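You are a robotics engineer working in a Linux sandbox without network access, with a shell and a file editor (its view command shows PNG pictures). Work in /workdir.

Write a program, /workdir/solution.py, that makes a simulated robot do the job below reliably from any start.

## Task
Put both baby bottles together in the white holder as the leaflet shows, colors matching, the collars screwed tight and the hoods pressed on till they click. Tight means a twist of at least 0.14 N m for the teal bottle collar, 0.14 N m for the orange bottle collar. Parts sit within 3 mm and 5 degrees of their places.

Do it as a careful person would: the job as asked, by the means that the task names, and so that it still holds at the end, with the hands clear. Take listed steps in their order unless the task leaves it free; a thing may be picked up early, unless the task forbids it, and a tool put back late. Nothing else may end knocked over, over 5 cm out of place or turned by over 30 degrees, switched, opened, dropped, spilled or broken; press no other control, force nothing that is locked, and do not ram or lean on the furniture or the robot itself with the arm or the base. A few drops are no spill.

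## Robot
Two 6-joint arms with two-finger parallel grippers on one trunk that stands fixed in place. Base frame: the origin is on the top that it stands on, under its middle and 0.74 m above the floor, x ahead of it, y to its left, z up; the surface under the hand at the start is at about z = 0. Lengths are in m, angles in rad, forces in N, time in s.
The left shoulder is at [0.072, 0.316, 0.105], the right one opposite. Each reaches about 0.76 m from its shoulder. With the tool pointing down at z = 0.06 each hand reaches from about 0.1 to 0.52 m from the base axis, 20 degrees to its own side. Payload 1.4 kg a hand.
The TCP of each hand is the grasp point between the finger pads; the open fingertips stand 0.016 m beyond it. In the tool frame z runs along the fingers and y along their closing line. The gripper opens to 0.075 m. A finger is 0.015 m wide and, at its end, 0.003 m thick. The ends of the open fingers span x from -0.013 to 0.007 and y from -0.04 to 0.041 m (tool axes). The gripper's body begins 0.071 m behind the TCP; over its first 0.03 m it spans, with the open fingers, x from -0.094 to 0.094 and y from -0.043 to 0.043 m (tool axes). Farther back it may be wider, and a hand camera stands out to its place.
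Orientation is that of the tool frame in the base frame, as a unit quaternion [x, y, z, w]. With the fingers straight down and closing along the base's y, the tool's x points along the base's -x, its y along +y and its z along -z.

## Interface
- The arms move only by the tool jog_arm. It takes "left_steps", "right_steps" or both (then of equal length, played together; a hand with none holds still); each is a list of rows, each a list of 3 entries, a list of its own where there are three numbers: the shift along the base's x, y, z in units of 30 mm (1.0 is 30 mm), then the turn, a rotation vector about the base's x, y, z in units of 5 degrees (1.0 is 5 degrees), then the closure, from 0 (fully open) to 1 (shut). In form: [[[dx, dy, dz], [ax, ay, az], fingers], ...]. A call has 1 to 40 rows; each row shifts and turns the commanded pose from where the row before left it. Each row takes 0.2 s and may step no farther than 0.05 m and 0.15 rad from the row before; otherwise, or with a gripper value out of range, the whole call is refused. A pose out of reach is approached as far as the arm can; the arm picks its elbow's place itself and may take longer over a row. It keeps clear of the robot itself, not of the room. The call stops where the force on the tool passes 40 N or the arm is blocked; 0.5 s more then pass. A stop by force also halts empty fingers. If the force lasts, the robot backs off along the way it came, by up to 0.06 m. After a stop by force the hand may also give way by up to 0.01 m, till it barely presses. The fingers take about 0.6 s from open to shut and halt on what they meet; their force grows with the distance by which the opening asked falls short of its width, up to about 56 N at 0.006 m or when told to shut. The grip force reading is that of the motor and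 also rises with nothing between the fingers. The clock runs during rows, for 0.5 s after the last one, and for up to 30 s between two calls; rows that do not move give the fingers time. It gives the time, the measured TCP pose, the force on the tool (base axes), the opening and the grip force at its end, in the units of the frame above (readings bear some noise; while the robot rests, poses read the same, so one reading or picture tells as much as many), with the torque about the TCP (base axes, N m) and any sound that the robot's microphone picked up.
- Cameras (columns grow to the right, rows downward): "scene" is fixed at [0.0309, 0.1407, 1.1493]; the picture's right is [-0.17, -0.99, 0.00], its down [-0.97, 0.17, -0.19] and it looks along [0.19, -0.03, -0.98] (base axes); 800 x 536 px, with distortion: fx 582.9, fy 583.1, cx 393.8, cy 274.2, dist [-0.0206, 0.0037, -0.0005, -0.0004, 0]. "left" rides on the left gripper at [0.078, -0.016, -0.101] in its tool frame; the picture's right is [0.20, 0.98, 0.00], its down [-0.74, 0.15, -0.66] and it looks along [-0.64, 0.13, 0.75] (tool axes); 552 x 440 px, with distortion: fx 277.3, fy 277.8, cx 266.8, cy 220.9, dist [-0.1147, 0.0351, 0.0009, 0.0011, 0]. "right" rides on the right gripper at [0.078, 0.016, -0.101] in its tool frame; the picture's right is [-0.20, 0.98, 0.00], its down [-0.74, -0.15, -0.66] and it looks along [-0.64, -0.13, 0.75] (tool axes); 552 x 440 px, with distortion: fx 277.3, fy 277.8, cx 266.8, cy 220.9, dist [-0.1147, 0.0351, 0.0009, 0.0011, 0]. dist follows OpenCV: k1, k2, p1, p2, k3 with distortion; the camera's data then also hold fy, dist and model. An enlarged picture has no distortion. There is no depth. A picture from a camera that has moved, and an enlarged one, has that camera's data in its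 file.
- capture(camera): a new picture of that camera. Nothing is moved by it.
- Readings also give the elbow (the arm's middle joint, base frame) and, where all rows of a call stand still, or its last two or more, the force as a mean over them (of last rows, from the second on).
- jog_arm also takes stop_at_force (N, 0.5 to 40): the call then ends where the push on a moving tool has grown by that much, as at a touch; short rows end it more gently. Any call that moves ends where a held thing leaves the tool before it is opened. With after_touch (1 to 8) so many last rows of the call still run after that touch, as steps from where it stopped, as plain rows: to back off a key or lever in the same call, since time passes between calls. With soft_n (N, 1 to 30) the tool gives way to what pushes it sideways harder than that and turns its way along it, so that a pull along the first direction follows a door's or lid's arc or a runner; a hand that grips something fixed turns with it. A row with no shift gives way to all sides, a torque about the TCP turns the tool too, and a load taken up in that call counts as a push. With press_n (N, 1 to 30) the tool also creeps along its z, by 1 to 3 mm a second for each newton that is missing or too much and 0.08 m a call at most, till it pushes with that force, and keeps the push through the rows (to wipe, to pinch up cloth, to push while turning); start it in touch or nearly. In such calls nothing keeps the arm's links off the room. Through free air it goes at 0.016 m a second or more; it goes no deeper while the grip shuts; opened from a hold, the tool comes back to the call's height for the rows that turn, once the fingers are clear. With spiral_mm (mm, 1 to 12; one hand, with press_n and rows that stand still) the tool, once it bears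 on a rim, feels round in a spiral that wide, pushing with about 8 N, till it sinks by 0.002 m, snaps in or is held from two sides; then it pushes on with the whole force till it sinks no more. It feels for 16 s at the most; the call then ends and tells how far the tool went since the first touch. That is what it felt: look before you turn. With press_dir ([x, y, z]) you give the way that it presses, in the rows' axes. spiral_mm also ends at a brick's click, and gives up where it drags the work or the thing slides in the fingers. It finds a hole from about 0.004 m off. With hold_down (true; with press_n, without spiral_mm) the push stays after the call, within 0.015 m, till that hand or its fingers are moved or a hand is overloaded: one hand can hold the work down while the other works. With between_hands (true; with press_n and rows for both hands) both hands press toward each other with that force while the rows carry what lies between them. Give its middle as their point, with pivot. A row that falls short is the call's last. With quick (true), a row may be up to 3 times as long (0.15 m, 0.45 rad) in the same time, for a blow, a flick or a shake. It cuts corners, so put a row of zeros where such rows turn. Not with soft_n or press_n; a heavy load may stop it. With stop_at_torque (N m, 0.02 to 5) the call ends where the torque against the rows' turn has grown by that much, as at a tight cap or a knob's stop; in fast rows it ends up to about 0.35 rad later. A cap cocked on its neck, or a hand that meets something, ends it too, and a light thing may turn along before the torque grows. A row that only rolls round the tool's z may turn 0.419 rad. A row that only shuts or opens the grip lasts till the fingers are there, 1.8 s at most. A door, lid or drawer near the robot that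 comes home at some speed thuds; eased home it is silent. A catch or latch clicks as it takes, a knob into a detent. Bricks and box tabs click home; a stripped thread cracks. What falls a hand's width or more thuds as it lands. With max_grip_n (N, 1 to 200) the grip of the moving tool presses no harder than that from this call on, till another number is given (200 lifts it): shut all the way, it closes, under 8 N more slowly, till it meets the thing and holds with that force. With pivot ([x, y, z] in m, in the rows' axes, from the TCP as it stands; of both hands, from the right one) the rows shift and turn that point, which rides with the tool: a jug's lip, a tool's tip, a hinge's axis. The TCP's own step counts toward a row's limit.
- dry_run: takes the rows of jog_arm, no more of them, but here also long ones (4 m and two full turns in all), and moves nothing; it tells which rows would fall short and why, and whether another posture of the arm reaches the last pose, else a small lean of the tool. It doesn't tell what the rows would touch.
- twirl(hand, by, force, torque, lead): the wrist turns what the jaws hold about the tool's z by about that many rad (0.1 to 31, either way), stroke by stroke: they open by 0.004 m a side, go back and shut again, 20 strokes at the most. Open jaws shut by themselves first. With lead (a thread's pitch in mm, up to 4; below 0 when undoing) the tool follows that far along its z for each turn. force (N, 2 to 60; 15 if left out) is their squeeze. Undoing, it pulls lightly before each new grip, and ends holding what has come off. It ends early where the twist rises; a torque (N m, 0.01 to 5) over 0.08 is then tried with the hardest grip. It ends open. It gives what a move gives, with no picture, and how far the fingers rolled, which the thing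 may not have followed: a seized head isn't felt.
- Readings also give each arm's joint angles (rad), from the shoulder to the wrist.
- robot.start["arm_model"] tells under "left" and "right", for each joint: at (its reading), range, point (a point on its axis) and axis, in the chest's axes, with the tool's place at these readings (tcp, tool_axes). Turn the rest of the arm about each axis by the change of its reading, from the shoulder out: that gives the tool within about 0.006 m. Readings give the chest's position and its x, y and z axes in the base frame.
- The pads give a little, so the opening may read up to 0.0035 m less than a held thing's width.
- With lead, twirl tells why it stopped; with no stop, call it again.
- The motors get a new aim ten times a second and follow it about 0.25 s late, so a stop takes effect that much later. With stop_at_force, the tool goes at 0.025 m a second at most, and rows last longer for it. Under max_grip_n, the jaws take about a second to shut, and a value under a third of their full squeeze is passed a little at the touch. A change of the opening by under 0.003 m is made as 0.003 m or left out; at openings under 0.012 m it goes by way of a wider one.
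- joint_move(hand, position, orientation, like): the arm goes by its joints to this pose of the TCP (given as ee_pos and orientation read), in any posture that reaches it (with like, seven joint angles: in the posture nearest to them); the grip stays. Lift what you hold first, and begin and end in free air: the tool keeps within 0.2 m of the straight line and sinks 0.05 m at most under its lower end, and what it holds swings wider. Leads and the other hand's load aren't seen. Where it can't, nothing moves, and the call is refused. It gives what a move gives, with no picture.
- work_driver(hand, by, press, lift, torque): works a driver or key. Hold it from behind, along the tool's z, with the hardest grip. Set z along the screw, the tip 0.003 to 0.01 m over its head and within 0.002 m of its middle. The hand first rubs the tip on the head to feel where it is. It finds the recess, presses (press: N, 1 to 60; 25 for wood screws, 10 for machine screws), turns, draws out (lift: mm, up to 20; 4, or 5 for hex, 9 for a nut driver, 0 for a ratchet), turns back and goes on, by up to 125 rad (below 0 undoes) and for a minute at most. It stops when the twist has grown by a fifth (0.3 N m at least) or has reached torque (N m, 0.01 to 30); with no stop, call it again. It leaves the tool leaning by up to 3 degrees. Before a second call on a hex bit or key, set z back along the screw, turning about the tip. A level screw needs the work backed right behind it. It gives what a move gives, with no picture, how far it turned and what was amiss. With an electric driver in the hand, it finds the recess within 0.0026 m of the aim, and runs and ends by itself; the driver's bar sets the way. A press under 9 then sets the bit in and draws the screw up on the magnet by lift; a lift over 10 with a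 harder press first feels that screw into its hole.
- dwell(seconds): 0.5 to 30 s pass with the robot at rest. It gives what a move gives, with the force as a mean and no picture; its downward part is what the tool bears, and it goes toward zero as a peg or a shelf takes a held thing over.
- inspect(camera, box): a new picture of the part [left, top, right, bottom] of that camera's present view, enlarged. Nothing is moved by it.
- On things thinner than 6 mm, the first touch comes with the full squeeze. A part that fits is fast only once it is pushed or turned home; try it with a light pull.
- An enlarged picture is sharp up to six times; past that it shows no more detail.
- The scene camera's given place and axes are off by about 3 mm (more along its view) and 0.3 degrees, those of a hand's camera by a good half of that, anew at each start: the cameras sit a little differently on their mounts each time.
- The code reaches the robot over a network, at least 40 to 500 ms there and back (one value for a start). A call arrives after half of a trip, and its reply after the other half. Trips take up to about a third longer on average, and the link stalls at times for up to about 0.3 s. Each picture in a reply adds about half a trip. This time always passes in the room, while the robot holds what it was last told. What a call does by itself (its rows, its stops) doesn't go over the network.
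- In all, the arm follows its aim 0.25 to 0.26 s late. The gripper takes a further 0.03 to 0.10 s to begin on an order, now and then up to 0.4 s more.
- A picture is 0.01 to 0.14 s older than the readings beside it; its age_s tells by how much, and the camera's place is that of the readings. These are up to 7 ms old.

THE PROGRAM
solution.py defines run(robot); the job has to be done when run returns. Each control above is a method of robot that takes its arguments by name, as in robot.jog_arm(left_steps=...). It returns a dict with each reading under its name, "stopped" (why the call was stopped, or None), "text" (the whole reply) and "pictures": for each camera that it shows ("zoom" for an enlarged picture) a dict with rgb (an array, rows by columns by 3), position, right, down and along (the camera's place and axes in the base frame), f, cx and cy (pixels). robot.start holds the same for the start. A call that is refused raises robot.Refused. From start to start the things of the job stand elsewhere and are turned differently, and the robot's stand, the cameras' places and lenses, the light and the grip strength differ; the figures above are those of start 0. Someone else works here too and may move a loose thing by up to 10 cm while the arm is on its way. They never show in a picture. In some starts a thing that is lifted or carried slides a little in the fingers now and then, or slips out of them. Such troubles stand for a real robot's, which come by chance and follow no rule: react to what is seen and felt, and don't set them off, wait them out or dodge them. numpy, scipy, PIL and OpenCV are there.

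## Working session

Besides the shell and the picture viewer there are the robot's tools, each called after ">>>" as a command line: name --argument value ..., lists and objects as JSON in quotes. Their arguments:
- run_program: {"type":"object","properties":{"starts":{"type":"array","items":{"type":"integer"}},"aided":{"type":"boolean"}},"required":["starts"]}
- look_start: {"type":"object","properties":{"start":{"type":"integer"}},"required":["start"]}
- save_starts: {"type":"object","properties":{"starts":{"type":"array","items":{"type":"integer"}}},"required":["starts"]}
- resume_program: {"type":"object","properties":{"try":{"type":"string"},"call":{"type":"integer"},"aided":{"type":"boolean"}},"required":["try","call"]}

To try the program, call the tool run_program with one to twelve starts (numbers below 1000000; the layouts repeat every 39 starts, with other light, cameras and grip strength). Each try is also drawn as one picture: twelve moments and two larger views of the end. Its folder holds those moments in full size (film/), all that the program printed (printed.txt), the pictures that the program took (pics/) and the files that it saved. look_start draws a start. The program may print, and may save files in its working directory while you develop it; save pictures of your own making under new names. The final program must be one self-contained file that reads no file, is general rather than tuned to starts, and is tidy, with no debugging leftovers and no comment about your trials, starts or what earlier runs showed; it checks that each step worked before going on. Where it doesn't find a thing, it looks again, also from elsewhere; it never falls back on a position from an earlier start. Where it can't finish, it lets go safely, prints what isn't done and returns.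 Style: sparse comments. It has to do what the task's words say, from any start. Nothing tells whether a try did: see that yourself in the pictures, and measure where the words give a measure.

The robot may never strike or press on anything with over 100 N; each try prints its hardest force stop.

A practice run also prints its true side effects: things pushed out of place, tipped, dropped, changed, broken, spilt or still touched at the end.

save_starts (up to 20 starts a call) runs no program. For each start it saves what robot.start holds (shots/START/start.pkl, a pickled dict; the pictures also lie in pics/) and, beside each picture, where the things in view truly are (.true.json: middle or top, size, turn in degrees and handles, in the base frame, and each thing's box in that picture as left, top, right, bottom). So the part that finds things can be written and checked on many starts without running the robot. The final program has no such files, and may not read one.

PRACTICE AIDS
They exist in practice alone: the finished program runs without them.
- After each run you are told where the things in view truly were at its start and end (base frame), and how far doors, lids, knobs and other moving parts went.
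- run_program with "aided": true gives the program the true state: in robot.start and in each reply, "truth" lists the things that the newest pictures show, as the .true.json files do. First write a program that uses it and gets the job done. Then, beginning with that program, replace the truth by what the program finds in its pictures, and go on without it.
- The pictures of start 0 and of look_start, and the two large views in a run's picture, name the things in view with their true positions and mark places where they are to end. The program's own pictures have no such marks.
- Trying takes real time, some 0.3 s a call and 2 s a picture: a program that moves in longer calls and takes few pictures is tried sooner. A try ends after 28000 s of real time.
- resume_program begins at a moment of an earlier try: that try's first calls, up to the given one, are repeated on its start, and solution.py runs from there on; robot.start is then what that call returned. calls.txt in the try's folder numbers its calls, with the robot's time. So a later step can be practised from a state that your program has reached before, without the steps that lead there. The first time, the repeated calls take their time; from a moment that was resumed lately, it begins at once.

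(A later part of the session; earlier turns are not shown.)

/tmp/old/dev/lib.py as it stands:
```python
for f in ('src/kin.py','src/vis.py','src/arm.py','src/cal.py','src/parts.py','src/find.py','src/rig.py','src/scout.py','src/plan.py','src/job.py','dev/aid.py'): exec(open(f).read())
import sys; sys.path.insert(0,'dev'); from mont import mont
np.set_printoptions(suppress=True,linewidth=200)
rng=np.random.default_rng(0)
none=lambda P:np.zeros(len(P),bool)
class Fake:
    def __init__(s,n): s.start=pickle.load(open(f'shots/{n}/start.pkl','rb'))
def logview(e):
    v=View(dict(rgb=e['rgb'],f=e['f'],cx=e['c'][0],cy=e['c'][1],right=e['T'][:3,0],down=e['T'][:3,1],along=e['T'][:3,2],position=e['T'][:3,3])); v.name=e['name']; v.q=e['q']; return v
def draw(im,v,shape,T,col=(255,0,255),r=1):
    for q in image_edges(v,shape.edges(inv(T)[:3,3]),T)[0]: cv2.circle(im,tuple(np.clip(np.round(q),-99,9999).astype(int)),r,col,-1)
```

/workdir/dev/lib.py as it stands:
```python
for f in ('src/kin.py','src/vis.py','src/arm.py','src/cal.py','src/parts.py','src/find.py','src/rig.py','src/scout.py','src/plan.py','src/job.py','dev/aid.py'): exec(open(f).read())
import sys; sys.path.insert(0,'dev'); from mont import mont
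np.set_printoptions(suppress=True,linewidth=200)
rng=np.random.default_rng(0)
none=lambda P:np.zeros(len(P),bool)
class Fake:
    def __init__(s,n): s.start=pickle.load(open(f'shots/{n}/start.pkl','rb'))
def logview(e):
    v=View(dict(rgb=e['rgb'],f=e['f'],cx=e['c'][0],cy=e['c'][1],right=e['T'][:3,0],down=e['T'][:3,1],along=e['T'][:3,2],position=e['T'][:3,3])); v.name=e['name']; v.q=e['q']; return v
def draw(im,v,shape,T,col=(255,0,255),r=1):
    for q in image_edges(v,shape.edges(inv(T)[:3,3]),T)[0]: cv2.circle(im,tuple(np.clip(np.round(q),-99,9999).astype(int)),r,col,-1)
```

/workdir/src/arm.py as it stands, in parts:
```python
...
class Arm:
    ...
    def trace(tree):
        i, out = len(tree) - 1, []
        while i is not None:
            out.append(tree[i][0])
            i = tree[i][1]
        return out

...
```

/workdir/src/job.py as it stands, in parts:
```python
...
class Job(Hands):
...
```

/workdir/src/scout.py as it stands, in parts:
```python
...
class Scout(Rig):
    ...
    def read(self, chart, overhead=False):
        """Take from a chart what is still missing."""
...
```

>>> run_program --starts '[78,79,81,84,85,87,88,89,91]' --aided true

```text
start 78: the program ran to its end; ended at 929 s after 590 calls; force stops 0; side effects: none; picture: runs/030_start78/film.png
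truly, at the start (base frame, m): bottle holder middle [0.385, 0.137, 0.016], turned -107.0 degrees; tall baby bottle middle [0.329, 0.425, 0.07], turned -85.0 degrees; long vent tube middle [0.214, 0.253, 0.013], turned -54.0 degrees; wide teat middle [0.504, 0.487, 0.019], turned 59.0 degrees; short baby bottle middle [0.224, 0.384, 0.045], turned 131.0 degrees; short vent tube middle [0.462, 0.589, 0.017], turned 135.0 degrees; wide teat middle [0.141, 0.14, 0.019], turned -16.0 degrees; teal bottle collar middle [0.219, 0.049, 0.01], turned 161.0 degrees; teal bottle hood middle [0.256, -0.176, 0.024], turned -146.0 degrees; orange bottle collar middle [0.241, -0.085, 0.01], turned -75.0 degrees; orange bottle hood middle [0.434, -0.045, 0.024], turned 85.0 degrees; pink button rim middle [0.315, -0.34, 0.012], turned -90.0 degrees; orange button rim middle [0.385, -0.41, 0.012], turned -90.0 degrees; red button rim middle [0.315, -0.41, 0.012], turned -90.0 degrees; blue button rim middle [0.245, -0.34, 0.012], turned -90.0 degrees; green button rim middle [0.385, -0.48, 0.012], turned -90.0 degrees
truly, at the end (base frame, m): bottle holder middle [0.386, 0.137, 0.016], turned -108.0 degrees; tall baby bottle middle [0.402, 0.185, 0.076], turned -3.0 degrees; long vent tube middle [0.402, 0.185, 0.087], turned -135.0 degrees; short baby bottle middle [0.37, 0.089, 0.051], turned -179.0 degrees; short vent tube middle [0.369, 0.09, 0.062], turned -127.0 degrees; teal bottle collar middle [0.402, 0.185, 0.145], turned 23.0 degrees; teal bottle hood middle [0.402, 0.185, 0.17], turned -146.0 degrees; orange bottle collar middle [0.37, 0.089, 0.095], turned 86.0 degrees; orange bottle hood middle [0.37, 0.089, 0.12], turned 25.0 degrees; yellow button rim middle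 [0.245, -0.48, 0.012], turned -90.0 degrees; purple button rim middle [0.245, -0.41, 0.012], turned -90.0 degrees; teal button rim middle [0.315, -0.48, 0.012], turned -90.0 degrees; red button rim middle [0.315, -0.41, 0.012], turned -90.0 degrees; blue button rim middle [0.245, -0.34, 0.012], turned -90.0 degrees; pink button rim middle [0.315, -0.34, 0.012], turned -90.0 degrees; green button rim middle [0.385, -0.48, 0.012], turned -90.0 degrees

start 79: the program ran to its end; ended at 1369 s after 823 calls; force stops 0; side effects: none; picture: runs/030_start79/film.png
truly, at the start (base frame, m): bottle holder middle [0.199, -0.144, 0.016], turned -103.0 degrees; tall baby bottle middle [0.227, 0.041, 0.07], turned 128.0 degrees; long vent tube middle [0.354, -0.06, 0.013], turned 106.0 degrees; wide teat middle [0.386, 0.183, 0.025], turned 120.0 degrees; short baby bottle middle [0.297, 0.201, 0.045], turned -23.0 degrees; short vent tube middle [0.209, 0.163, 0.013], turned -25.0 degrees; wide teat middle [0.141, 0.125, 0.019], turned 95.0 degrees; teal bottle collar middle [0.294, -0.494, 0.01], turned -135.0 degrees; teal bottle hood middle [0.184, -0.371, 0.024], turned 152.0 degrees; orange bottle collar middle [0.381, -0.261, 0.01], turned -153.0 degrees; orange bottle hood middle [0.28, -0.377, 0.024], turned -157.0 degrees; drying stand middle [0.415, 0.171, 0.023], turned -95.0 degrees; leaflet middle [0.596, -0.065, 0.133], turned -89.0 degrees; pink button rim middle [0.315, -0.64, 0.012], turned -90.0 degrees; blue button rim middle [0.245, -0.64, 0.012], turned -90.0 degrees
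truly, at the end (base frame, m): bottle holder middle [0.2, -0.143, 0.016], turned -103.0 degrees; tall baby bottle middle [0.211, -0.091, 0.076], turned 41.0 degrees; long vent tube middle [0.211, -0.092, 0.087], turned -52.0 degrees; short vent tube middle [0.188, -0.195, 0.062], turned -75.0 degrees; teal bottle collar middle [0.211, -0.091, 0.145], turned -163.0 degrees; teal bottle hood middle [0.211, -0.091, 0.17], turned -176.0 degrees; orange bottle hood middle [0.187, -0.195, 0.12], turned 172.0 degrees; blue button rim middle [0.245, -0.64, 0.012], turned -90.0 degrees; pink button rim middle [0.315, -0.64, 0.012], turned -90.0 degrees

start 81: the program ran to its end; ended at 1081 s after 659 calls; force stops 0; side effects: none; picture: runs/030_start81/film.png
truly, at the start (base frame, m): bottle holder middle [0.22, -0.226, 0.016], turned -76.0 degrees; tall baby bottle middle [0.308, -0.009, 0.07], turned 55.0 degrees; long vent tube middle [0.536, 0.099, 0.013], turned 78.0 degrees; wide teat middle [0.436, 0.22, 0.019], turned -113.0 degrees; short baby bottle middle [0.208, 0.116, 0.045], turned 113.0 degrees; short vent tube middle [0.039, -0.116, 0.013], turned 15.0 degrees; wide teat middle [0.443, -0.214, 0.019], turned -96.0 degrees; teal bottle collar middle [0.33, -0.561, 0.01], turned -84.0 degrees; teal bottle hood middle [0.409, -0.394, 0.024], turned -11.0 degrees; orange bottle hood middle [0.278, -0.438, 0.024], turned -173.0 degrees; leaflet middle [0.598, -0.2, 0.133], turned -90.0 degrees; drying stand middle [0.41, 0.035, 0.023], turned -90.0 degrees
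truly, at the end (base frame, m): bottle holder middle [0.219, -0.226, 0.016], turned -76.0 degrees; tall baby bottle middle [0.205, -0.175, 0.076], turned -11.0 degrees; long vent tube middle [0.205, -0.174, 0.087], turned -61.0 degrees; short baby bottle middle [0.23, -0.276, 0.051], turned -117.0 degrees; short vent tube middle [0.231, -0.276, 0.062], turned 17.0 degrees; teal bottle collar middle [0.205, -0.175, 0.145], turned 2.0 degrees; teal bottle hood middle [0.205, -0.175, 0.17], turned -41.0 degrees; orange bottle collar middle [0.23, -0.276, 0.095], turned -29.0 degrees; orange bottle hood middle [0.23, -0.276, 0.12], turned -144.0 degrees; blue button rim middle [0.245, -0.74, 0.012], turned -90.0 degrees; pink button rim middle [0.315, -0.74, 0.012], turned -90.0 degrees

start 84: the program ran to its end; ended at 1356 s after 806 calls; force stops 0; side effects: none; picture: runs/030_start84/film.png
truly, at the start (base frame, m): bottle holder middle [0.213, -0.227, 0.016], turned -64.0 degrees; tall baby bottle middle [0.085, 0.143, 0.07], turned 21.0 degrees; long vent tube middle [0.302, 0.371, 0.013], turned 63.0 degrees; wide teat middle [0.526, 0.172, 0.019], turned 65.0 degrees; short baby bottle middle [0.31, 0.08, 0.045], turned 69.0 degrees; short vent tube middle [0.466, 0.037, 0.013], turned -64.0 degrees; wide teat middle [0.162, -0.003, 0.019], turned -62.0 degrees; teal bottle collar middle [0.401, -0.46, 0.01], turned -152.0 degrees; teal bottle hood middle [0.149, -0.447, 0.024], turned -7.0 degrees; orange bottle collar middle [0.362, -0.302, 0.01], turned -69.0 degrees; orange bottle hood middle [0.438, -0.146, 0.024], turned -136.0 degrees; drying stand middle [0.407, 0.124, 0.023], turned -89.0 degrees; leaflet middle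 [0.602, -0.109, 0.133], turned -88.0 degrees; pink button rim middle [0.315, -0.64, 0.012], turned -90.0 degrees; blue button rim middle [0.245, -0.64, 0.012], turned -90.0 degrees; orange button rim middle [0.385, -0.71, 0.012], turned -90.0 degrees
truly, at the end (base frame, m): bottle holder middle [0.213, -0.227, 0.016], turned -65.0 degrees; tall baby bottle middle [0.191, -0.18, 0.076], turned 29.0 degrees; long vent tube middle [0.19, -0.18, 0.087], turned 84.0 degrees; short baby bottle middle [0.234, -0.273, 0.051], turned 140.0 degrees; short vent tube middle [0.233, -0.272, 0.062], turned 51.0 degrees; teal bottle collar middle [0.191, -0.18, 0.145], turned -65.0 degrees; teal bottle hood middle [0.191, -0.18, 0.17], turned 4.0 degrees; orange bottle collar middle [0.234, -0.273, 0.095], turned 113.0 degrees; orange bottle hood middle [0.234, -0.273, 0.12], turned 134.0 degrees; blue button rim middle [0.245, -0.64, 0.012], turned -90.0 degrees; purple button rim middle [0.245, -0.71, 0.012], turned -90.0 degrees; red button rim middle [0.315, -0.71, 0.012], turned -90.0 degrees

start 85: the program ran to its end; ended at 1477 s after 850 calls; force stops 0; side effects: none; picture: runs/030_start85/film.png
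truly, at the start (base frame, m): bottle holder middle [0.217, 0.299, 0.016], turned -122.0 degrees; tall baby bottle middle [0.325, 0.535, 0.07], turned 76.0 degrees; long vent tube middle [0.221, 0.538, 0.013], turned -36.0 degrees; wide teat middle [0.385, 0.187, 0.019], turned 145.0 degrees; short baby bottle middle [0.412, 0.307, 0.045], turned 156.0 degrees; short vent tube middle [0.109, 0.665, 0.013], turned 179.0 degrees; wide teat middle [0.356, 0.09, 0.019], turned 81.0 degrees; teal bottle collar middle [0.174, -0.001, 0.01], turned -79.0 degrees; teal bottle hood middle [0.422, -0.043, 0.024], turned 149.0 degrees; orange bottle collar middle [0.233, 0.096, 0.01], turned 32.0 degrees; orange bottle hood middle [0.434, 0.084, 0.024], turned 88.0 degrees; orange button rim middle [0.385, -0.31, 0.012], turned -90.0 degrees; green button rim middle [0.385, -0.38, 0.012], turned -90.0 degrees; red button rim middle [0.315, -0.31, 0.012], turned -90.0 degrees; pink button rim middle [0.315, -0.24, 0.012], turned -90.0 degrees; teal button rim middle [0.315, -0.38, 0.012], turned -90.0 degrees
truly, at the end (base frame, m): bottle holder middle [0.217, 0.299, 0.016], turned -122.0 degrees; tall baby bottle middle [0.243, 0.343, 0.076], turned -49.0 degrees; wide teat middle [0.188, 0.257, 0.118], turned -9.0 degrees; short baby bottle middle [0.187, 0.256, 0.051], turned 49.0 degrees; wide teat middle [0.242, 0.343, 0.168], turned -21.0 degrees; teal bottle collar middle [0.243, 0.343, 0.145], turned -45.0 degrees; teal bottle hood middle [0.243, 0.343, 0.17], turned -116.0 degrees; orange bottle collar middle [0.187, 0.257, 0.095], turned -14.0 degrees; orange bottle hood middle [0.434, 0.084, 0.024], turned 88.0 degrees; yellow button rim middle [0.245, -0.38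, 0.012], turned -90.0 degrees; teal button rim middle [0.315, -0.38, 0.012], turned -90.0 degrees; purple button rim middle [0.245, -0.31, 0.012], turned -90.0 degrees; red button rim middle [0.315, -0.31, 0.012], turned -90.0 degrees; green button rim middle [0.385, -0.38, 0.012], turned -90.0 degrees; drying stand middle [0.41, 0.535, 0.023], turned -90.0 degrees; orange button rim middle [0.385, -0.31, 0.012], turned -90.0 degrees

start 87: the program ran to its end; ended at 900 s after 584 calls; force stops 0; side effects: none; picture: runs/030_start87/film.png
truly, at the start (base frame, m): bottle holder middle [0.302, 0.184, 0.016], turned -93.0 degrees; tall baby bottle middle [0.197, 0.336, 0.07], turned -2.0 degrees; long vent tube middle [0.324, 0.408, 0.013], turned -177.0 degrees; wide teat middle [0.511, 0.429, 0.019], turned 39.0 degrees; short baby bottle middle [0.419, 0.17, 0.045], turned 85.0 degrees; short vent tube middle [0.135, 0.472, 0.013], turned 18.0 degrees; wide teat middle [0.433, 0.079, 0.019], turned -109.0 degrees; teal bottle collar middle [0.333, -0.026, 0.01], turned 32.0 degrees; teal bottle hood middle [0.206, -0.042, 0.024], turned -127.0 degrees; orange bottle collar middle [0.197, 0.121, 0.01], turned -13.0 degrees; orange bottle hood middle [0.492, -0.192, 0.024], turned -112.0 degrees; pink button rim middle [0.315, -0.34, 0.012], turned -90.0 degrees; orange button rim middle [0.385, -0.41, 0.012], turned -90.0 degrees; red button rim middle [0.315, -0.41, 0.012], turned -90.0 degrees; green button rim middle [0.385, -0.48, 0.012], turned -90.0 degrees; teal button rim middle [0.315, -0.48, 0.012], turned -90.0 degrees
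truly, at the end (base frame, m): bottle holder middle [0.302, 0.184, 0.016], turned -93.0 degrees; tall baby bottle middle [0.304, 0.235, 0.076], turned -151.0 degrees; long vent tube middle [0.304, 0.235, 0.087], turned 20.0 degrees; short baby bottle middle [0.298, 0.131, 0.051], turned -155.0 degrees; short vent tube middle [0.299, 0.131, 0.062], turned -103.0 degrees; teal bottle collar middle [0.304, 0.235, 0.145], turned -17.0 degrees; teal bottle hood middle [0.304, 0.235, 0.17], turned -87.0 degrees; orange bottle collar middle [0.298, 0.131, 0.095], turned 151.0 degrees; orange bottle hood middle [0.298, 0.131, 0.12], turned -84.0 degrees; yellow button rim middle [0.245, -0.48, 0.012], turned -90.0 degrees; purple button rim middle [0.245, -0.41, 0.012], turned -90.0 degrees; teal button rim middle [0.315, -0.48, 0.012], turned -90.0 degrees; red button rim middle [0.315, -0.41, 0.012], turned -90.0 degrees; blue button rim middle [0.245, -0.34, 0.012], turned -90.0 degrees; pink button rim middle [0.315, -0.34, 0.012], turned -90.0 degrees; green button rim middle [0.385, -0.48, 0.012], turned -90.0 degrees

start 88: the program ran to its end; ended at 991 s after 594 calls; force stops 0; side effects: none; picture: runs/030_start88/film.png
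truly, at the start (base frame, m): bottle holder middle [0.23, 0.21, 0.016], turned 4.0 degrees; tall baby bottle middle [0.195, 0.316, 0.07], turned 89.0 degrees; long vent tube middle [0.148, 0.635, 0.013], turned -57.0 degrees; wide teat middle [0.158, 0.434, 0.019], turned -164.0 degrees; short baby bottle middle [0.33, 0.409, 0.045], turned 94.0 degrees; short vent tube middle [0.309, 0.587, 0.013], turned -171.0 degrees; wide teat middle [0.426, 0.243, 0.019], turned 149.0 degrees; teal bottle collar middle [0.31, 0.094, 0.01], turned 172.0 degrees; teal bottle hood middle [0.395, 0.157, 0.024], turned -12.0 degrees; orange bottle collar middle [0.179, 0.072, 0.01], turned 138.0 degrees; pink button rim middle [0.315, -0.34, 0.012], turned -90.0 degrees; orange button rim middle [0.385, -0.41, 0.012], turned -90.0 degrees; drying stand middle [0.41, 0.435, 0.023], turned -90.0 degrees; red button rim middle [0.315, -0.41, 0.012], turned -90.0 degrees; blue button rim middle [0.245, -0.34, 0.012], turned -90.0 degrees; leaflet middle [0.605, 0.216, 0.133], turned -90.0 degrees
truly, at the end (base frame, m): bottle holder middle [0.23, 0.21, 0.016], turned 4.0 degrees; tall baby bottle middle [0.179, 0.206, 0.076], turned 39.0 degrees; long vent tube middle [0.179, 0.207, 0.087], turned -173.0 degrees; wide teat middle [0.28, 0.213, 0.118], turned 44.0 degrees; short baby bottle middle [0.281, 0.213, 0.051], turned 75.0 degrees; short vent tube middle [0.281, 0.213, 0.062], turned 45.0 degrees; wide teat middle [0.426, 0.243, 0.019], turned 149.0 degrees; teal bottle collar middle [0.31, 0.094, 0.01], turned 172.0 degrees; teal bottle hood middle [0.395, 0.157, 0.024], turned -12.0 degrees; orange bottle collar middle [0.179, 0.072, 0.01], turned 138.0 degrees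; orange bottle hood middle [0.343, -0.064, 0.024], turned 35.0 degrees; yellow button rim middle [0.245, -0.48, 0.012], turned -90.0 degrees; purple button rim middle [0.245, -0.41, 0.012], turned -90.0 degrees; teal button rim middle [0.315, -0.48, 0.012], turned -90.0 degrees; red button rim middle [0.315, -0.41, 0.012], turned -90.0 degrees; blue button rim middle [0.245, -0.34, 0.012], turned -90.0 degrees

start 89: the program ran to its end; ended at 1279 s after 673 calls; force stops 0; side effects: none; picture: runs/030_start89/film.png
truly, at the start (base frame, m): bottle holder middle [0.234, 0.12, 0.016], turned 96.0 degrees; tall baby bottle middle [0.195, 0.372, 0.027], turned 170.0 degrees; long vent tube middle [0.403, 0.322, 0.015], turned 137.0 degrees; wide teat middle [0.435, -0.055, 0.019], turned 3.0 degrees; short baby bottle middle [0.528, 0.333, 0.045], turned 81.0 degrees; short vent tube middle [0.261, 0.493, 0.013], turned -39.0 degrees; wide teat middle [0.297, 0.385, 0.019], turned -168.0 degrees; teal bottle collar middle [0.154, -0.323, 0.01], turned 86.0 degrees; teal bottle hood middle [0.143, -0.13, 0.024], turned -34.0 degrees; orange bottle collar middle [0.316, -0.154, 0.01], turned 85.0 degrees; orange bottle hood middle [0.387, -0.294, 0.024], turned 143.0 degrees; pink button rim middle [0.315, -0.49, 0.012], turned -90.0 degrees; blue button rim middle [0.245, -0.49, 0.012], turned -90.0 degrees; orange button rim middle [0.385, -0.56, 0.012], turned -90.0 degrees; purple button rim middle [0.245, -0.56, 0.012], turned -90.0 degrees; green button rim middle [0.385, -0.63, 0.012], turned -90.0 degrees
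truly, at the end (base frame, m): bottle holder middle [0.234, 0.12, 0.016], turned 96.0 degrees; tall baby bottle middle [0.238, 0.069, 0.076], turned 81.0 degrees; long vent tube middle [0.238, 0.069, 0.087], turned 72.0 degrees; wide teat middle [0.227, 0.172, 0.118], turned -17.0 degrees; short baby bottle middle [0.227, 0.172, 0.051], turned 103.0 degrees; short vent tube middle [0.228, 0.173, 0.062], turned 67.0 degrees; wide teat middle [0.237, 0.069, 0.168], turned 172.0 degrees; teal bottle collar middle [0.154, -0.323, 0.01], turned 86.0 degrees; teal bottle hood middle [0.143, -0.13, 0.024], turned -34.0 degrees; orange bottle collar middle [0.316, -0.154, 0.01], turned 85.0 degrees; orange bottle hood middle [0.387, -0.294, 0.024], turned 143.0 degrees; blue button rim middle [0.245, -0.49, 0.012], turned -90.0 degrees; pink button rim middle [0.315, -0.49, 0.012], turned -90.0 degrees; purple button rim middle [0.245, -0.56, 0.012], turned -90.0 degrees; red button rim middle [0.315, -0.56, 0.012], turned -90.0 degrees; orange button rim middle [0.385, -0.56, 0.012], turned -90.0 degrees

start 91: the program ran to its end; ended at 1007 s after 589 calls; force stops 0; side effects: none; picture: runs/030_start91/film.png
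truly, at the start (base frame, m): bottle holder middle [0.255, -0.099, 0.016], turned -90.0 degrees; tall baby bottle middle [0.204, 0.341, 0.07], turned -60.0 degrees; long vent tube middle [0.131, 0.04, 0.013], turned -159.0 degrees; wide teat middle [0.494, 0.2, 0.019], turned -180.0 degrees; short baby bottle middle [0.317, 0.078, 0.045], turned -52.0 degrees; short vent tube middle [0.172, 0.211, 0.013], turned 99.0 degrees; wide teat middle [0.369, -0.186, 0.019], turned 99.0 degrees; teal bottle collar middle [0.308, -0.365, 0.01], turned 13.0 degrees; teal bottle hood middle [0.172, -0.496, 0.024], turned 93.0 degrees; orange bottle collar middle [0.205, -0.344, 0.01], turned -164.0 degrees; orange bottle hood middle [0.395, -0.376, 0.024], turned 2.0 degrees; drying stand middle [0.41, 0.135, 0.023], turned -90.0 degrees; leaflet middle [0.577, -0.077, 0.133], turned -90.0 degrees; pink button rim middle [0.315, -0.64, 0.012], turned -90.0 degrees; blue button rim middle [0.245, -0.64, 0.012], turned -90.0 degrees; orange button rim middle [0.385, -0.71, 0.012], turned -90.0 degrees
truly, at the end (base frame, m): bottle holder middle [0.255, -0.1, 0.016], turned -91.0 degrees; tall baby bottle middle [0.254, -0.047, 0.076], turned -74.0 degrees; long vent tube middle [0.254, -0.048, 0.087], turned -167.0 degrees; short baby bottle middle [0.255, -0.153, 0.051], turned 61.0 degrees; short vent tube middle [0.256, -0.153, 0.062], turned -163.0 degrees; wide teat middle [0.255, -0.153, 0.118], turned -124.0 degrees; teal bottle collar middle [0.254, -0.047, 0.145], turned 119.0 degrees; teal bottle hood middle [0.254, -0.047, 0.17], turned -97.0 degrees; orange bottle collar middle [0.255, -0.153, 0.095], turned 115.0 degrees; orange bottle hood middle [0.255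, -0.153, 0.12], turned 143.0 degrees; red button rim middle [0.315, -0.71, 0.012], turned -90.0 degrees; orange button rim middle [0.385, -0.71, 0.012], turned -90.0 degrees
```

```bash
cd /workdir; cat > sm <<'E'
#!/bin/sh
for r in /workdir/runs/$1_*; do echo "== ${r##*start}: $(grep -E '>>>| end ' $r/trace.txt | cut -c1-${2:-110} | sed 's/  */ /g; s/>>> //; s/Trouble: //' | tr '\n' ';')"; done
E
chmod +x sm; ./sm 030; grep -h sunk runs/030*/trace.txt | awk '{printf "%s ", $4}'; for r in runs/030*; do awk '/stroke/{s=s" "$5} /sunk/{n=split(s,a," "); print n, a[1], a[n-3], a[n-2], a[n-1], a[n]; s=""}' $r/trace.txt | tr '\n' ';'; done
```

```text
== 78:  590 928 Both bottles are together.; 590 928 end 303 MB;
== 79:  216 335 the teat is not where it was; 287 429 the teat slipped out; 335 533 no way to grip the teat; 341 539 no way to get the teat to its place; 379 602 the teat is not where it was; 823 1369 Both bottles are together.; 823 1369 end 312 MB;
== 81:  659 1081 Both bottles are together.; 659 1081 end 311 MB;
== 84:  243 439 no way to get the short vent to its place; 422 792 the teat is not where it was; 806 1356 Both bottles are together.; 806 1356 end 309 MB;
== 85:  185 313 the short vent does not show in the fingers; 221 372 the short vent does not show in the fingers; 259 435 the short vent does not show in the fingers; 297 496 the short vent does not show in the fingers; 673 1149 no way to grip the teal hood; 686 1169 no way to grip the orange hood; 770 1290 no way to get the orange hood to its place; 846 1469 the orange hood is not where it was; 850 1477 Not done: the orange hood is not on the orange side; 850 1477 end 313 MB;
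== 87:  221 335 the teat is not where it was; 584 900 Both bottles are together.; 584 900 end 308 MB;
== 88:  332 569 a part has been moved; 371 630 a part has been moved; 408 693 a part has been moved; 444 748 a part has been moved; 482 814 a part has been moved; 520 872 a part has been moved; 556 929 a part has been moved; 591 985 a part has been moved; 594 991 Not done: the orange collar is not on the orange side; the orange hood is not on the orange side; 594 991 end 316 MB;
== 89:  359 593 no way to grip the orange collar; 365 603 no way to get the orange collar to its place; 384 627 no way to get the orange collar to its place; 496 905 no way to grip the orange collar; 502 914 no way to get the orange collar to its place; 526 946 the orange collar is not where it was; 621 1176 the orange collar is not where it was; 670 1271 the orange collar is not where it was; 673 1279 Not done: the orange collar is not on the orange side; the orange hood is not on the orange side; 673 1279 end 310 MB;
== 91:  589 1007 Both bottles are together.; 589 1007 end 309 MB;
8.0 7.5 6.8 6.9 7.1 7.2 6.6 6.3 7.5 7.5 6.9 6.6 6.8 7.5 9 0.05 0.06 0.15 0.24 0.28;6 0.07 0.07 0.05 0.21 0.42;10 0.02 0.01 0.11 0.21 0.30;5 0.03 0.05 0.01 0.03 0.25;10 0.10 0.09 0.08 0.16 0.48;7 0.07 0.03 0.17 0.25 0.32;11 0.08 0.03 0.18 0.21 0.29;7 0.04 0.06 0.04 0.15 0.37;5 0.09 0.06 0.03 0.08 0.34;10 0.09 0.00 0.02 0.19 0.33;9 0.04 0.13 0.17 0.19 0.48;5 0.04 0.03 0.04 0.09 0.27;6 0.04 0.04 0.07 0.03 0.25;6 0.00 0.00 0.08 0.17 0.24;
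```

```bash
cd /workdir && ./tr 030_start85 . 175 | awk '$1>=165 && $1<=222' | grep -v 'see .* s True' | cut -c1-150 | head -36; ./tr 030_start85 . 175 | awk '$1>=660' | grep -v 'see .* s True' | cut -c1-170| grep -v 'peer\|lower\|holder' | head -60
```

```text
 165  285  see short vent v47 r Y  q0.94/1.00 (262,-83,14) t78 err(-1,-3,1) T79
 171  291  lower Y (-0.1,0.0,0.8) [0. 1. 2.]
 172  294  shut 39.4
 175  297  see short vent v49 r Y  q0.85/0.84 q0.90/0.83 (262,-84,64) t79 err(-1,-3,0) T78 in(-0.8,-0.1,4.6) -61
 175  297 place R short vent orange-stack
 179  308  see short vent v50 r N  q0.58/0.83 q0.61/0.83 (190,251,158) t0 err(-0,-5,-2) T1 in(-0.8,-0.1,4.6) -61
 179  308  see short vent v50 r Y  q0.58/0.83 q0.61/0.85 (190,252,158) t1 err(-0,-4,-2) T1 in(-1.2,-0.3,5.2) -62
 179  308  see orange-stack v50 r None  q0.47/0.11 q0.47/0.11 (188,253,51) t0 err(-1,-2,0) T0
 180  308  holder v51 r None  q0.00/0.00 s1 (216,297) err(-1,-2)
 181  308  holder v52 s Y  q0.99/0.50 s0 (216,297) err(-1,-2)
 185  313  see short vent v53 r N  q0.29/0.49 q0.39/0.49 (191,253,95) t0 err(2,-4,-3) T1 in(-1.2,-0.3,5.2) -62
 185  313  see short vent v53 r N  q0.30/0.48 q0.40/0.49 (191,253,95) t0 err(2,-4,-3) T1 in(-1.2,-0.3,5.2) -62
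 185  313 >>> Trouble: the short vent does not show in the fingers
 186  315 set_aside R short vent
 192  328  lower Y (0.9,0.8,0.2) [ 0. -1.  0.]
 195  332 survey
 198  338  holder v54 s Y  q1.00/0.77 s0 (216,297) err(-1,-2)
 199  338 plan short vent _
 199  338  -> 1.28 R 1.05 None w0.042
 199  338 take R short vent 1.05
 203  346  see short vent v56 r Y  q0.93/1.00 (258,5,14) t78 err(-2,-4,1) T79
 208  352  lower Y (-0.4,0.6,-0.4) [2. 0. 1.]
 209  354  shut 39.4
 212  357  see short vent v58 r Y  q0.84/0.83 q0.86/0.83 (259,6,62) t80 err(-1,-3,0) T78 in(-0.8,-0.2,4.6) -61
 212  357 place R short vent orange-stack
 215  367  see short vent v59 r N  q0.56/0.83 q0.59/0.84 (188,251,159) t0 err(-1,-4,-2) T1 in(-0.8,-0.2,4.6) -61
 215  367  see short vent v59 r Y  q0.56/0.83 q0.59/0.87 (188,251,159) t0 err(-1,-4,-2) T1 in(-1.2,-0.3,5.1) -61
 215  367  see orange-stack v59 r None  q0.55/0.11 q0.43/0.11 (188,253,51) t0 err(-1,-2,0) T0
 216  367  holder v60 r None  q0.00/0.00 s0 (216,297) err(-1,-2)
 217  367  holder v61 s Y  q1.00/0.50 s0 (216,297) err(-1,-2)
 221  372  see short vent v62 r N  q0.29/0.48 q0.40/0.49 (189,254,95) t0 err(-0,-4,-2) T1 in(-1.2,-0.3,5.1) -61
 221  372  see short vent v62 r N  q0.29/0.48 q0.43/0.49 (189,254,95) t0 err(-0,-4,-2) T1 in(-1.2,-0.3,5.1) -61
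 221  372 >>> Trouble: the short vent does not show in the fingers
 222  374 set_aside R short vent
 664 1134  stroke 22 0.33
 668 1140  see orange collar v133 l Y  q0.94/0.82 (188,253,94) t0 err(1,-3,-1) T0
 668 1140  sunk 7.5
 668 1140 plan orange hood _
 668 1140  -> 0.78 L 0.35 None w0.056
 668 1140 plan teal hood _
 668 1140  -> 1.24 L 0.70 None w0.056
 668 1140 take L teal hood 0.70
 673 1149  see teal hood v134 l Y  q0.89/1.00 q0.90/1.00 (422,-43,16) t1 err(0,0,-8) T0
 673 1149 >>> Trouble: no way to grip the teal hood
 675 1151 survey
 679 1157 plan orange hood _
 679 1157  -> 0.78 L 0.35 None w0.056
 679 1157 plan teal hood _
 679 1157  -> 0.14 R 0.00 (163,146,0) w0.056
 679 1157 take L orange hood 0.35
 683 1166  see orange hood v137 l Y  q0.68/1.00 q0.73/1.00 (434,82,17) t6 err(0,-2,-7) T0
 686 1169  see orange hood v138 l Y  q0.64/1.00 q0.68/1.00 (435,83,15) t6 err(1,-1,-9) T0
 686 1169 >>> Trouble: no way to grip the orange hood
 688 1171 survey
 692 1176 plan orange hood _
 692 1176  -> 0 None 0.00 None wNone
 692 1176 plan teal hood _
 692 1176  -> 0.14 R 0.00 (232,136,0) w0.056
 692 1176 take R teal hood 0.00
 697 1189  see teal hood v141 r Y  q0.93/1.00 (421,-46,22) t0 err(-1,-3,-2) T0
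 707 1201  shut 53.0
 710 1204  see teal hood v143 r Y  q0.93/0.87 (425,-45,86) t1 err(-0,-5,-2) T0 in(1.3,-0.2,8.5) -1
 710 1204 set_down R teal hood (232,136,0)
 713 1209  see teal hood v144 r Y  q0.82/0.84 q0.82/0.84 (231,134,55) t1 err(-0,-3,-3) T1 in(1.4,-0.3,8.5) -2
 719 1216 plan orange hood _
 719 1216  -> 0 None 0.00 None wNone
 719 1216 plan teal hood _
 719 1216  -> 1.15 L 0.52 None w0.056
 719 1216 take L teal hood 0.52
 724 1231  see teal hood v145 l Y  q0.86/1.00 q0.87/1.00 (231,140,23) t1 err(1,-2,-1) T0
 734 1243  shut 53.3
 737 1246  see teal hood v147 l Y  q0.91/0.90 (231,141,87) t1 err(1,-2,-0) T0 in(-1.3,1.4,7.1) -29
 737 1246 place L teal hood teal-stack
 740 1252  see teal hood v148 l Y  q0.69/0.90 q0.69/0.91 (243,343,228) t0 err(-2,-2,-1) T0 in(-1.4,1.7,7.7) -29
 740 1252  see teal-stack v148 l Y  q0.85/0.73 q0.85/0.73 (242,341,75) t0 err(-1,-2,-1) T0
 744 1257  see teal hood v149 l Y  q0.67/0.99 q0.69/0.98 (242,341,190) t1 err(-2,-2,-1) T1 in(-1.4,1.6,7.3) -30
 744 1257  see teal-stack v149 l Y  q0.81/0.66 q0.81/0.66 (242,341,75) t0 err(-1,-2,-1) T0
 750 1265 sits L teal hood teal-stack
 752 1266  see teal-stack v150 l Y  q0.86/0.33 q0.86/0.33 (242,341,76) t0 err(-1,-2,-0) T0
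 752 1266  see teal hood v150 l Y  q0.62/1.00 q0.50/0.90 (243,341,171) t0 err(0,-2,-0) T0
 752 1266  -> Y
 752 1266 press teal-stack
 752 1266  stiffest teal-stack teal hood
 752 1266   -> L 0.17 0.52
 756 1271  see teal-stack v151 l Y  q0.66/0.85 q0.66/0.85 (242,341,76) t0 err(-1,-2,-0) T0
 767 1284  !! None snap
 770 1290 plan orange hood _
 770 1290  -> 0 None 0.00 None wNone
 770 1290 >>> Trouble: no way to get the orange hood to its place
 772 1292 survey
 775 1296  overview
 789 1309   read chart3 1s h1.00 l0.90 s0.86 others 6 missing: ['orange hood'] guess: ['orange hood(438,96)']
 796 1323   read chart4 1s h1.00 l0.90 s0.86 others 6 missing: ['orange hood'] guess: ['orange hood(438,96)']
 802 1338   read chart5 0s h1.00 l0.90 s0.86 others 6 missing: ['orange hood'] guess: ['orange hood(421,68)']
```

```bash
cd /workdir && ./vw 030_start85 3 520 50 53 134 137 138 148; ./tr 030_start88 . 175 | awk '$1>=320 && $1<=372' | cut -c1-150 | head -30; ./tr 030_start89 . 175 | awk '$1>=350' | grep -v 'see .* s True' | cut -c1-150| grep -v 'peer\|lower\|holder\|read' | head -50
```

```text
 320  558  lower Y (0.9,-0.2,0.2) [2. 0. 2.]
 322  561 sits L teat orange-stack
 324  562  see orange-stack v94 l Y  q0.60/0.67 q0.65/0.61 (280,213,52) t0 err(-1,0,1) T0
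 324  562  see teat v94 l Y  q0.84/1.00 q0.84/1.00 (280,213,118) t0 err(-0,0,0) T0
 324  562  -> Y
 324  562 plan teat _
 324  562  -> 1.07 L 0.52 None w0.033
 324  562 take L teat 0.52
 328  567  see teat v95 l Y  q0.80/1.00 q0.79/1.00 (426,245,17) t0 err(-0,2,-2) T0
 331  569  see teat v96 l Y  q0.80/1.00 q0.80/1.00 (426,244,18) t0 err(0,1,-1) T0
 332  569 >>> Trouble: a part has been moved
 334  572 survey
 337  578  holder v98 s Y  q0.73/0.65 s0 (230,210) err(0,0)
 338  578  overview
 351  588   read chart18 4s h1.00 s0.76 others 21 missing: ['orange collar'] guess: []
 360  606   read chart19 3s h1.00 s0.76 others 22 missing: ['orange collar'] guess: []
 362  615  peer (176,74,0)
 366  621   read chart20 2s h1.00 s0.76 others 22 missing: [] guess: []
 366  621    + orange collar (179,70,10) t0 err(-0,-2,0) T0
 366  621 plan teat _
 366  621  -> 1.07 L 0.52 None w0.033
 366  621 take L teat 0.52
 370  630  see teat v113 l Y  q0.76/1.00 q0.77/1.00 (425,244,18) t0 err(-1,1,-1) T0
 371  630 >>> Trouble: a part has been moved
 352  583 sits L teat teal-stack
 354  584  see teal-stack v90 l Y  q0.74/0.27 q0.77/0.28 (231,68,77) t0 err(-7,-1,1) T0
 354  584  see teat v90 l Y  q0.73/1.00 q0.73/1.00 (230,69,168) t0 err(-7,-0,0) T0
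 354  584  -> Y
 354  584 plan orange collar _
 354  584  -> 1.31 L 0.70 None w0.056
 354  584 take L orange collar 0.70
 359  593  see orange collar v91 l Y  q0.85/1.00 q0.85/1.00 (311,-154,3) t1 err(-5,-0,-7) T0
 359  593 >>> Trouble: no way to grip the orange collar
 361  596 survey
 365  603 plan orange collar _
 365  603  -> 0 None 0.00 None wNone
 365  603 plan teal collar _
 365  603  -> 0 None 0.00 None wNone
 365  603 >>> Trouble: no way to get the orange collar to its place
 367  606 survey
 371  608  overview
 382  619    + orange collar (306,-151,10) t180 err(-10,3,-0) T0
 384  627 plan orange collar _
 384  627  -> 0 None 0.00 None wNone
 384  627 plan teal collar _
 384  627  -> 0 None 0.00 None wNone
 384  627 >>> Trouble: no way to get the orange collar to its place
 386  630 survey
 391  634  overview
 491  895 plan orange collar _
 491  895  -> 1.31 L 0.70 None w0.056
 491  895 take L orange collar 0.70
 496  905  see orange collar v138 l Y  q0.86/1.00 q0.87/1.00 (310,-155,3) t1 err(-6,-1,-7) T0
 496  905 >>> Trouble: no way to grip the orange collar
 498  907 survey
 502  914 plan orange collar _
 502  914  -> 0 None 0.00 None wNone
 502  914 plan teal collar _
 502  914  -> 0 None 0.00 None wNone
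 502  914 >>> Trouble: no way to get the orange collar to its place
 504  918 survey
 508  920  overview
 519  930    + orange collar (305,-149,27) t90 err(-11,5,17) T0
 521  939 plan orange collar _
 521  939  -> 1.07 R 1.22 None w0.056
 521  939 take R orange collar 1.22
 526  946  see orange collar v151 r N  q0.23/1.00 q0.34/1.00 (305,-149,27) t90 err(-11,5,17) T0
 526  946 >>> Trouble: the orange collar is not where it was
 528  948 survey
 533  954  overview
 617 1165    + orange collar (307,-171,27) t90 err(-9,-17,17) T0
 617 1165 plan orange collar _
 617 1165  -> 1.08 R 1.22 None w0.056
 617 1165 take R orange collar 1.22
```

View /tmp/m.png

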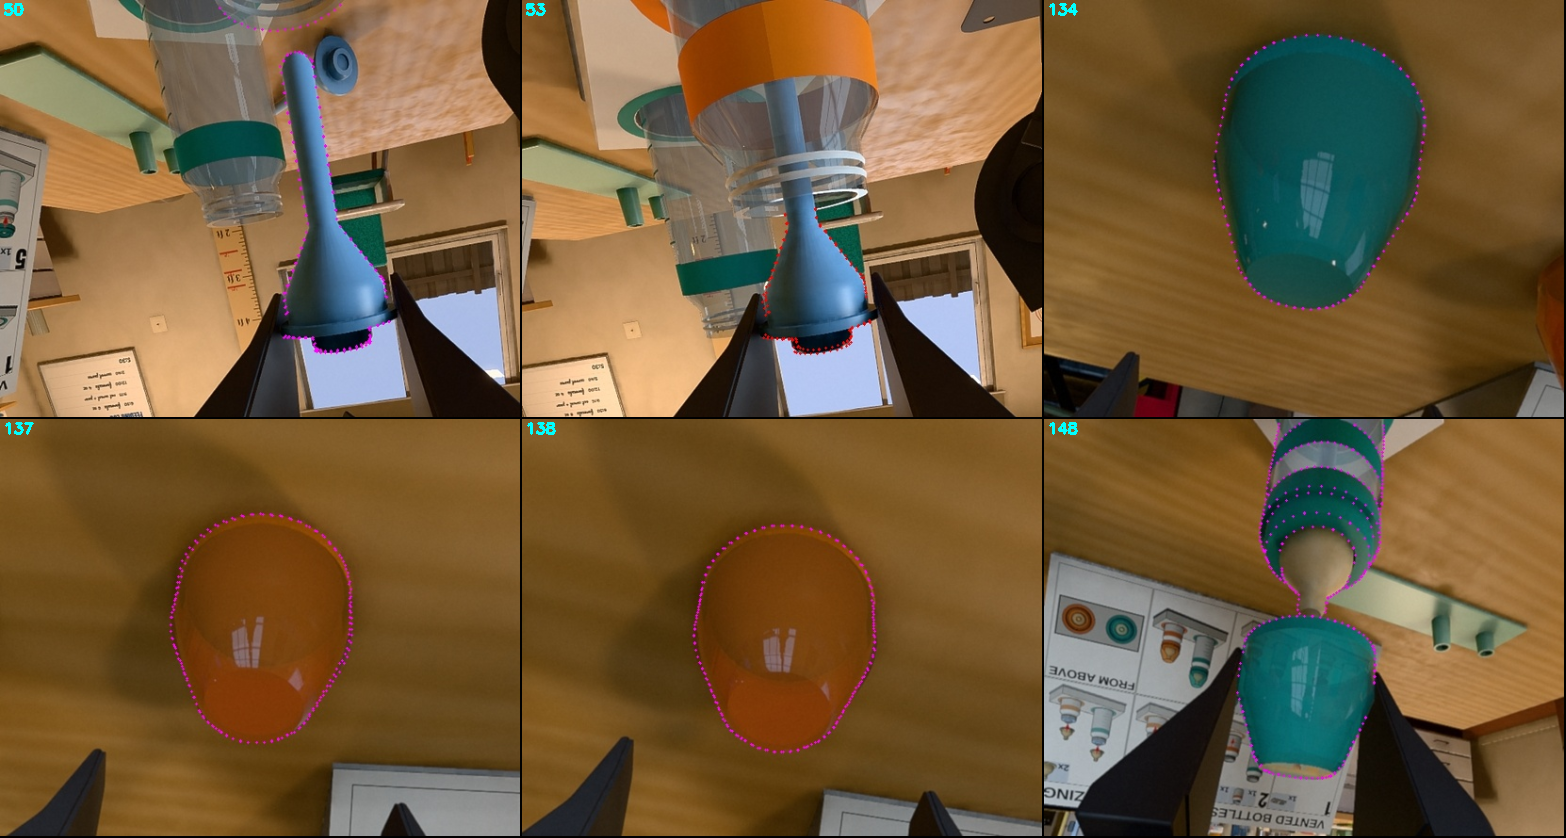

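```bash
cd /workdir && cat src/cal.py; cat > dev/ld.py <<'E'
exec(open('dev/lib.py').read())
import io,zlib
def load(run,call):
    class L(pickle.Unpickler):
        def persistent_load(s,i): return None if i in('robot','none') else globals()[i]
    job=L(io.BytesIO(zlib.decompress(open(f'runs/{run}/v/state{call}.bin','rb').read()))).load()
    ref=Job(Fake(0))
    for a,b in [(job,ref)]+list(zip(job.parts,ref.parts))+list(zip(job.stacks,ref.stacks)):
        for k,v in b.__dict__.items():
            if k not in a.__dict__ or k=='holds': a.__dict__[k]=v
    return job
E
ls runs/030_start89/v/state* | tr '\n' ' '; ./tr 030_start88 'see orange collar|read|peer' 150 | head -50 | cut -c1-150 | awk 'NR<8 || /collar v/' | head -24
```

```text
def spread(*sigmas):
    """Covariance of a twist from three lengths in mm and three angles in degrees."""
    return np.diag((np.array(sigmas) * np.repeat([1e-3, np.pi / 180], 3)) ** 2)


def loose(T, mm=3.0, height=1.0, turn=3.0, lean=0.5, round=True):
    """Covariance of a thing at T that rests on something: unsure mainly along the table."""
    A = np.kron(np.eye(2), T[:3, :3].T)
    cov = A @ spread(mm, mm, height, lean, lean, turn) @ A.T
    if round:
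        cov[5], cov[:, 5] = 0, 0
    return cov


def seen_from(T, cov):
    """A covariance in the frame in which T is given, in the frame of T."""
    A = adjoint(inv(T))
    return A @ cov @ A.T


class Calibration:
    """Kalman filter over the errors of both arms and all cameras, with the holder as the target."""
    SLOT = {'left': slice(0, 22), 'right': slice(22, 44), 'scene': slice(44, 50)}
    NOISE = spread(0.35, 0.35, 0.35, 0.1, 0.1, 0.1)

    def __init__(self, arms, mounts):
        self.arms, self.mounts = arms, mounts
        hand = np.r_[Arm.SIGMA ** 2, np.diag(spread(1.7, 1.7, 2.5, 0.2, 0.2, 0.2))]
        self.x = np.r_[Arm.MEAN, np.zeros(6), Arm.MEAN, np.zeros(15)]
        self.P = np.diag(np.r_[hand, hand, np.diag(spread(3, 3, 6, 0.3, 0.3, 0.3)), np.zeros(3)])

    def camera(self, name, q, x=None):
        e = (self.x if x is None else x)[self.SLOT[name]]
        mount = self.mounts[name] @ twist(e[-6:])
        return mount if name == 'scene' else self.arms[name].true(q, e[:16]) @ mount

    def holder(self, x=None):
        x = self.x if x is None else x
        return pose(rot([0, 0, x[52]]), [x[50], x[51], 0])

    def loosen(self, mm, T=None):
        """The holder may have shifted by so much, from T if that is given."""
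        self.P[50:, 50:] += np.diag(np.array([1e-3, 1e-3, 5e-3]) * mm) ** 2
        if T is not None:
            self.x[50:] = T[0, 3], T[1, 3], np.arctan2(T[1, 0], T[0, 0])

    def expect(self, name, q, x=None):
        """The holder in the camera frame and how it changes with the state."""
        x = self.x if x is None else x
        view = lambda x: inv(self.camera(name, q, x)) @ self.holder(x)
        T, J = view(x), np.zeros((6, len(x)))
        for i in np.r_[self.SLOT[name], 50:53]:
            J[:, i] = untwist(inv(T) @ view(x + 1e-5 * np.eye(len(x))[i])) / 1e-5
        return T, J

    def prior(self, name, q):
        T, J = self.expect(name, q)
        return T, J @ self.P @ J.T + seen_from(T, self.NOISE)

    def doubt(self, name, q):
        """Covariance of the camera's pose, in its own frame."""
        T, J = self.expect(name, q)
        return seen_from(inv(T), J[:, :50] @ self.P[:50, :50] @ J[:, :50].T) + self.NOISE

    def update(self, name, q, T, info):
        """Take in a sighting of the holder, unless it contradicts the others."""
        noise = 2 * np.linalg.inv(info + np.eye(6)) + seen_from(T, self.NOISE)
        x = self.x
        for _ in range(3):
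            guess, J = self.expect(name, q, x)
            miss = untwist(inv(guess) @ T) + J @ (x - self.x)
            S = J @ self.P @ J.T + noise
            gain = self.P @ J.T @ np.linalg.inv(S)
            x = self.x + gain @ miss
        self.surprise = miss @ np.linalg.solve(S, miss)
        if self.surprise > 45:
            return False
        self.x, self.P = x, self.P - gain @ S @ gain.T
        for side, arm in self.arms.items():
            arm.error = self.x[self.SLOT[side]][:16]
        return True
runs/030_start89/v/state108.bin runs/030_start89/v/state142.bin runs/030_start89/v/state165.bin runs/030_start89/v/state198.bin runs/030_start89/v/state2.bin runs/030_start89/v/state221.bin runs/030_start89/v/state252.bin runs/030_start89/v/state283.bin runs/030_start89/v/state323.bin runs/030_start89/v/state354.bin runs/030_start89/v/state361.bin runs/030_start89/v/state365.bin runs/030_start89/v/state367.bin runs/030_start89/v/state384.bin runs/030_start89/v/state386.bin runs/030_start89/v/state491.bin runs/030_start89/v/state498.bin runs/030_start89/v/state502.bin runs/030_start89/v/state504.bin runs/030_start89/v/state521.bin runs/030_start89/v/state528.bin runs/030_start89/v/state617.bin runs/030_start89/v/state623.bin runs/030_start89/v/state665.bin    9    9   read chart1 5s l0.57 s0.55 others 20 missing: ['short bottle', 'short vent', 'teat', 'orange collar', 'orange hood', 'tall bottle', 'tall 
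  16   23   read chart2 5s l0.57 s0.55 others 26 missing: ['short bottle', 'short vent', 'teat', 'orange collar', 'orange hood', 'tall bottle', 'tall 
  23   40   read chart3 5s l0.57 s0.55 others 26 missing: ['short bottle', 'short vent', 'teat', 'orange collar', 'orange hood', 'tall bottle', 'tall 
  25   52  peer (300,-110,0)
  28   57   read chart4 1s l0.57 s0.55 others 26 missing: ['short bottle', 'short vent', 'teat', 'orange collar', 'orange hood', 'tall bottle', 'tall 
  28   57  peer (80,-110,0)
  32   62   read chart5 2s l0.57 s0.55 others 26 missing: ['short bottle', 'short vent', 'teat', 'orange collar', 'orange hood', 'tall bottle', 'tall 
```

```bash
cd /workdir && ./tr 030_start88 . 900 | awk '$1<=130' | sed 's/missing: \[[^]]*\]//; s/guess.*//' | grep -v 'lower\|shut' | cut -c1-110 | awk '!/peer/' | head -50; ls runs/030_start88/v/*.jpg | wc -l; python - <<'E'
import cv2,numpy as np
r='/workdir/runs/030_start88/v/'
a=cv2.imread(r+'chart19.jpg')[150:,200:1700]; a=cv2.resize(a,None,fx=.6,fy=.6,interpolation=cv2.INTER_AREA)
import glob
b=cv2.imread(r+'114.jpg'); b=cv2.resize(b,(int(b.shape[1]*a.shape[0]/b.shape[0]),a.shape[0]))
cv2.imwrite('/tmp/m.png',np.hstack([a,b]))
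E
```

```text
   2    2 survey
   4    8  overview
   9    9   read chart1 5s l0.57 s0.55 others 20  
  16   23   read chart2 5s l0.57 s0.55 others 26  
  23   40   read chart3 5s l0.57 s0.55 others 26  
  28   57   read chart4 1s l0.57 s0.55 others 26  
  32   62   read chart5 2s l0.57 s0.55 others 26  
  35   71   read chart6 2s l0.57 s0.55 others 26  
  39   82   read chart7 1s l0.57 s0.55 h0.99 others 26  
  40   82  holder v17 s N  q0.54/1.00 s0 (239,218) err(9,8)
  40   82  calibrate L
  43   87   holder v18 l Y  q0.98/0.78 s4 (233,215) err(3,5)
  46   97   holder v19 l Y  q0.99/0.93 s6 (227,214) err(-3,4)
  49  105   holder v20 l Y  q1.00/1.00 s2 (227,213) err(-3,3)
  52  111   holder v21 l Y  q0.87/0.86 s2 (226,213) err(-4,3)
  55  118   holder v22 l Y  q0.96/0.67 s1 (226,212) err(-4,2)
  58  124   holder v23 l Y  q0.98/0.89 s3 (226,212) err(-4,2)
  58  124   -> Y
  59  129  calibrate R
  62  135   holder v24 r Y  q1.00/0.94 s1 (227,212) err(-3,2)
  65  142   holder v25 r Y  q0.93/0.59 s1 (227,212) err(-3,2)
  68  146   holder v26 r Y  q1.00/0.98 s3 (227,213) err(-3,3)
  71  155   holder v27 r Y  q0.99/1.00 s1 (228,213) err(-2,3)
  74  163   holder v28 r Y  q1.00/1.00 s2 (227,213) err(-3,3)
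  77  172   holder v29 r Y  q1.00/1.00 s2 (228,213) err(-2,3)
  77  172   -> Y
  78  176  overview
  90  187   read chart8 15s h1.00 s0.55 others 18  
  90  187    + short bottle (339,399,45) t0 err(9,-10,-0) T0
  90  187    + short vent (314,581,14) t78 err(5,-6,1) T79
  90  187    + teat (164,426,19) t0 err(6,-8,-0) T0
  90  187    + tall bottle (205,303,71) t0 err(10,-13,1) T0
  90  187    + tall vent (153,629,14) t83 err(5,-6,1) T83
  90  187    + teal hood (410,142,21) t0 err(15,-15,-3) T0
  97  214   read chart9 6s h1.00 s0.55 others 18  
  97  214    + teat (435,234,19) t0 err(9,-9,-0) T0
 103  233   read chart10 1s h1.00 s0.55 others 18  
 103  233    + orange hood (339,-61,23) t0 err(-4,3,-1) T0
 106  240   read chart11 1s h1.00 s0.55 others 18  
 110  252   read chart12 2s h1.00 s0.55 others 18  
 113  264   read chart13 2s h1.00 s0.55 others 18  
 116  270   read chart14 0s h1.00 s0.55 others 18  
 120  283   read chart15 1s h1.00 s0.55 others 17  
 120  283    + teal collar (307,99,10) t0 err(-3,5,-0) T0
 124  295   read chart16 1s h1.00 s0.55 others 17  
 127  301   read chart17 2s h1.00 s0.55 others 17  
 127  301    + orange collar (176,74,10) t0 err(-3,2,0) T0
 127  301 plan short bottle _
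 127  301  -> 1.31 L 0.35 None w0.056
 127  301 take L short bottle 0.35
254
```

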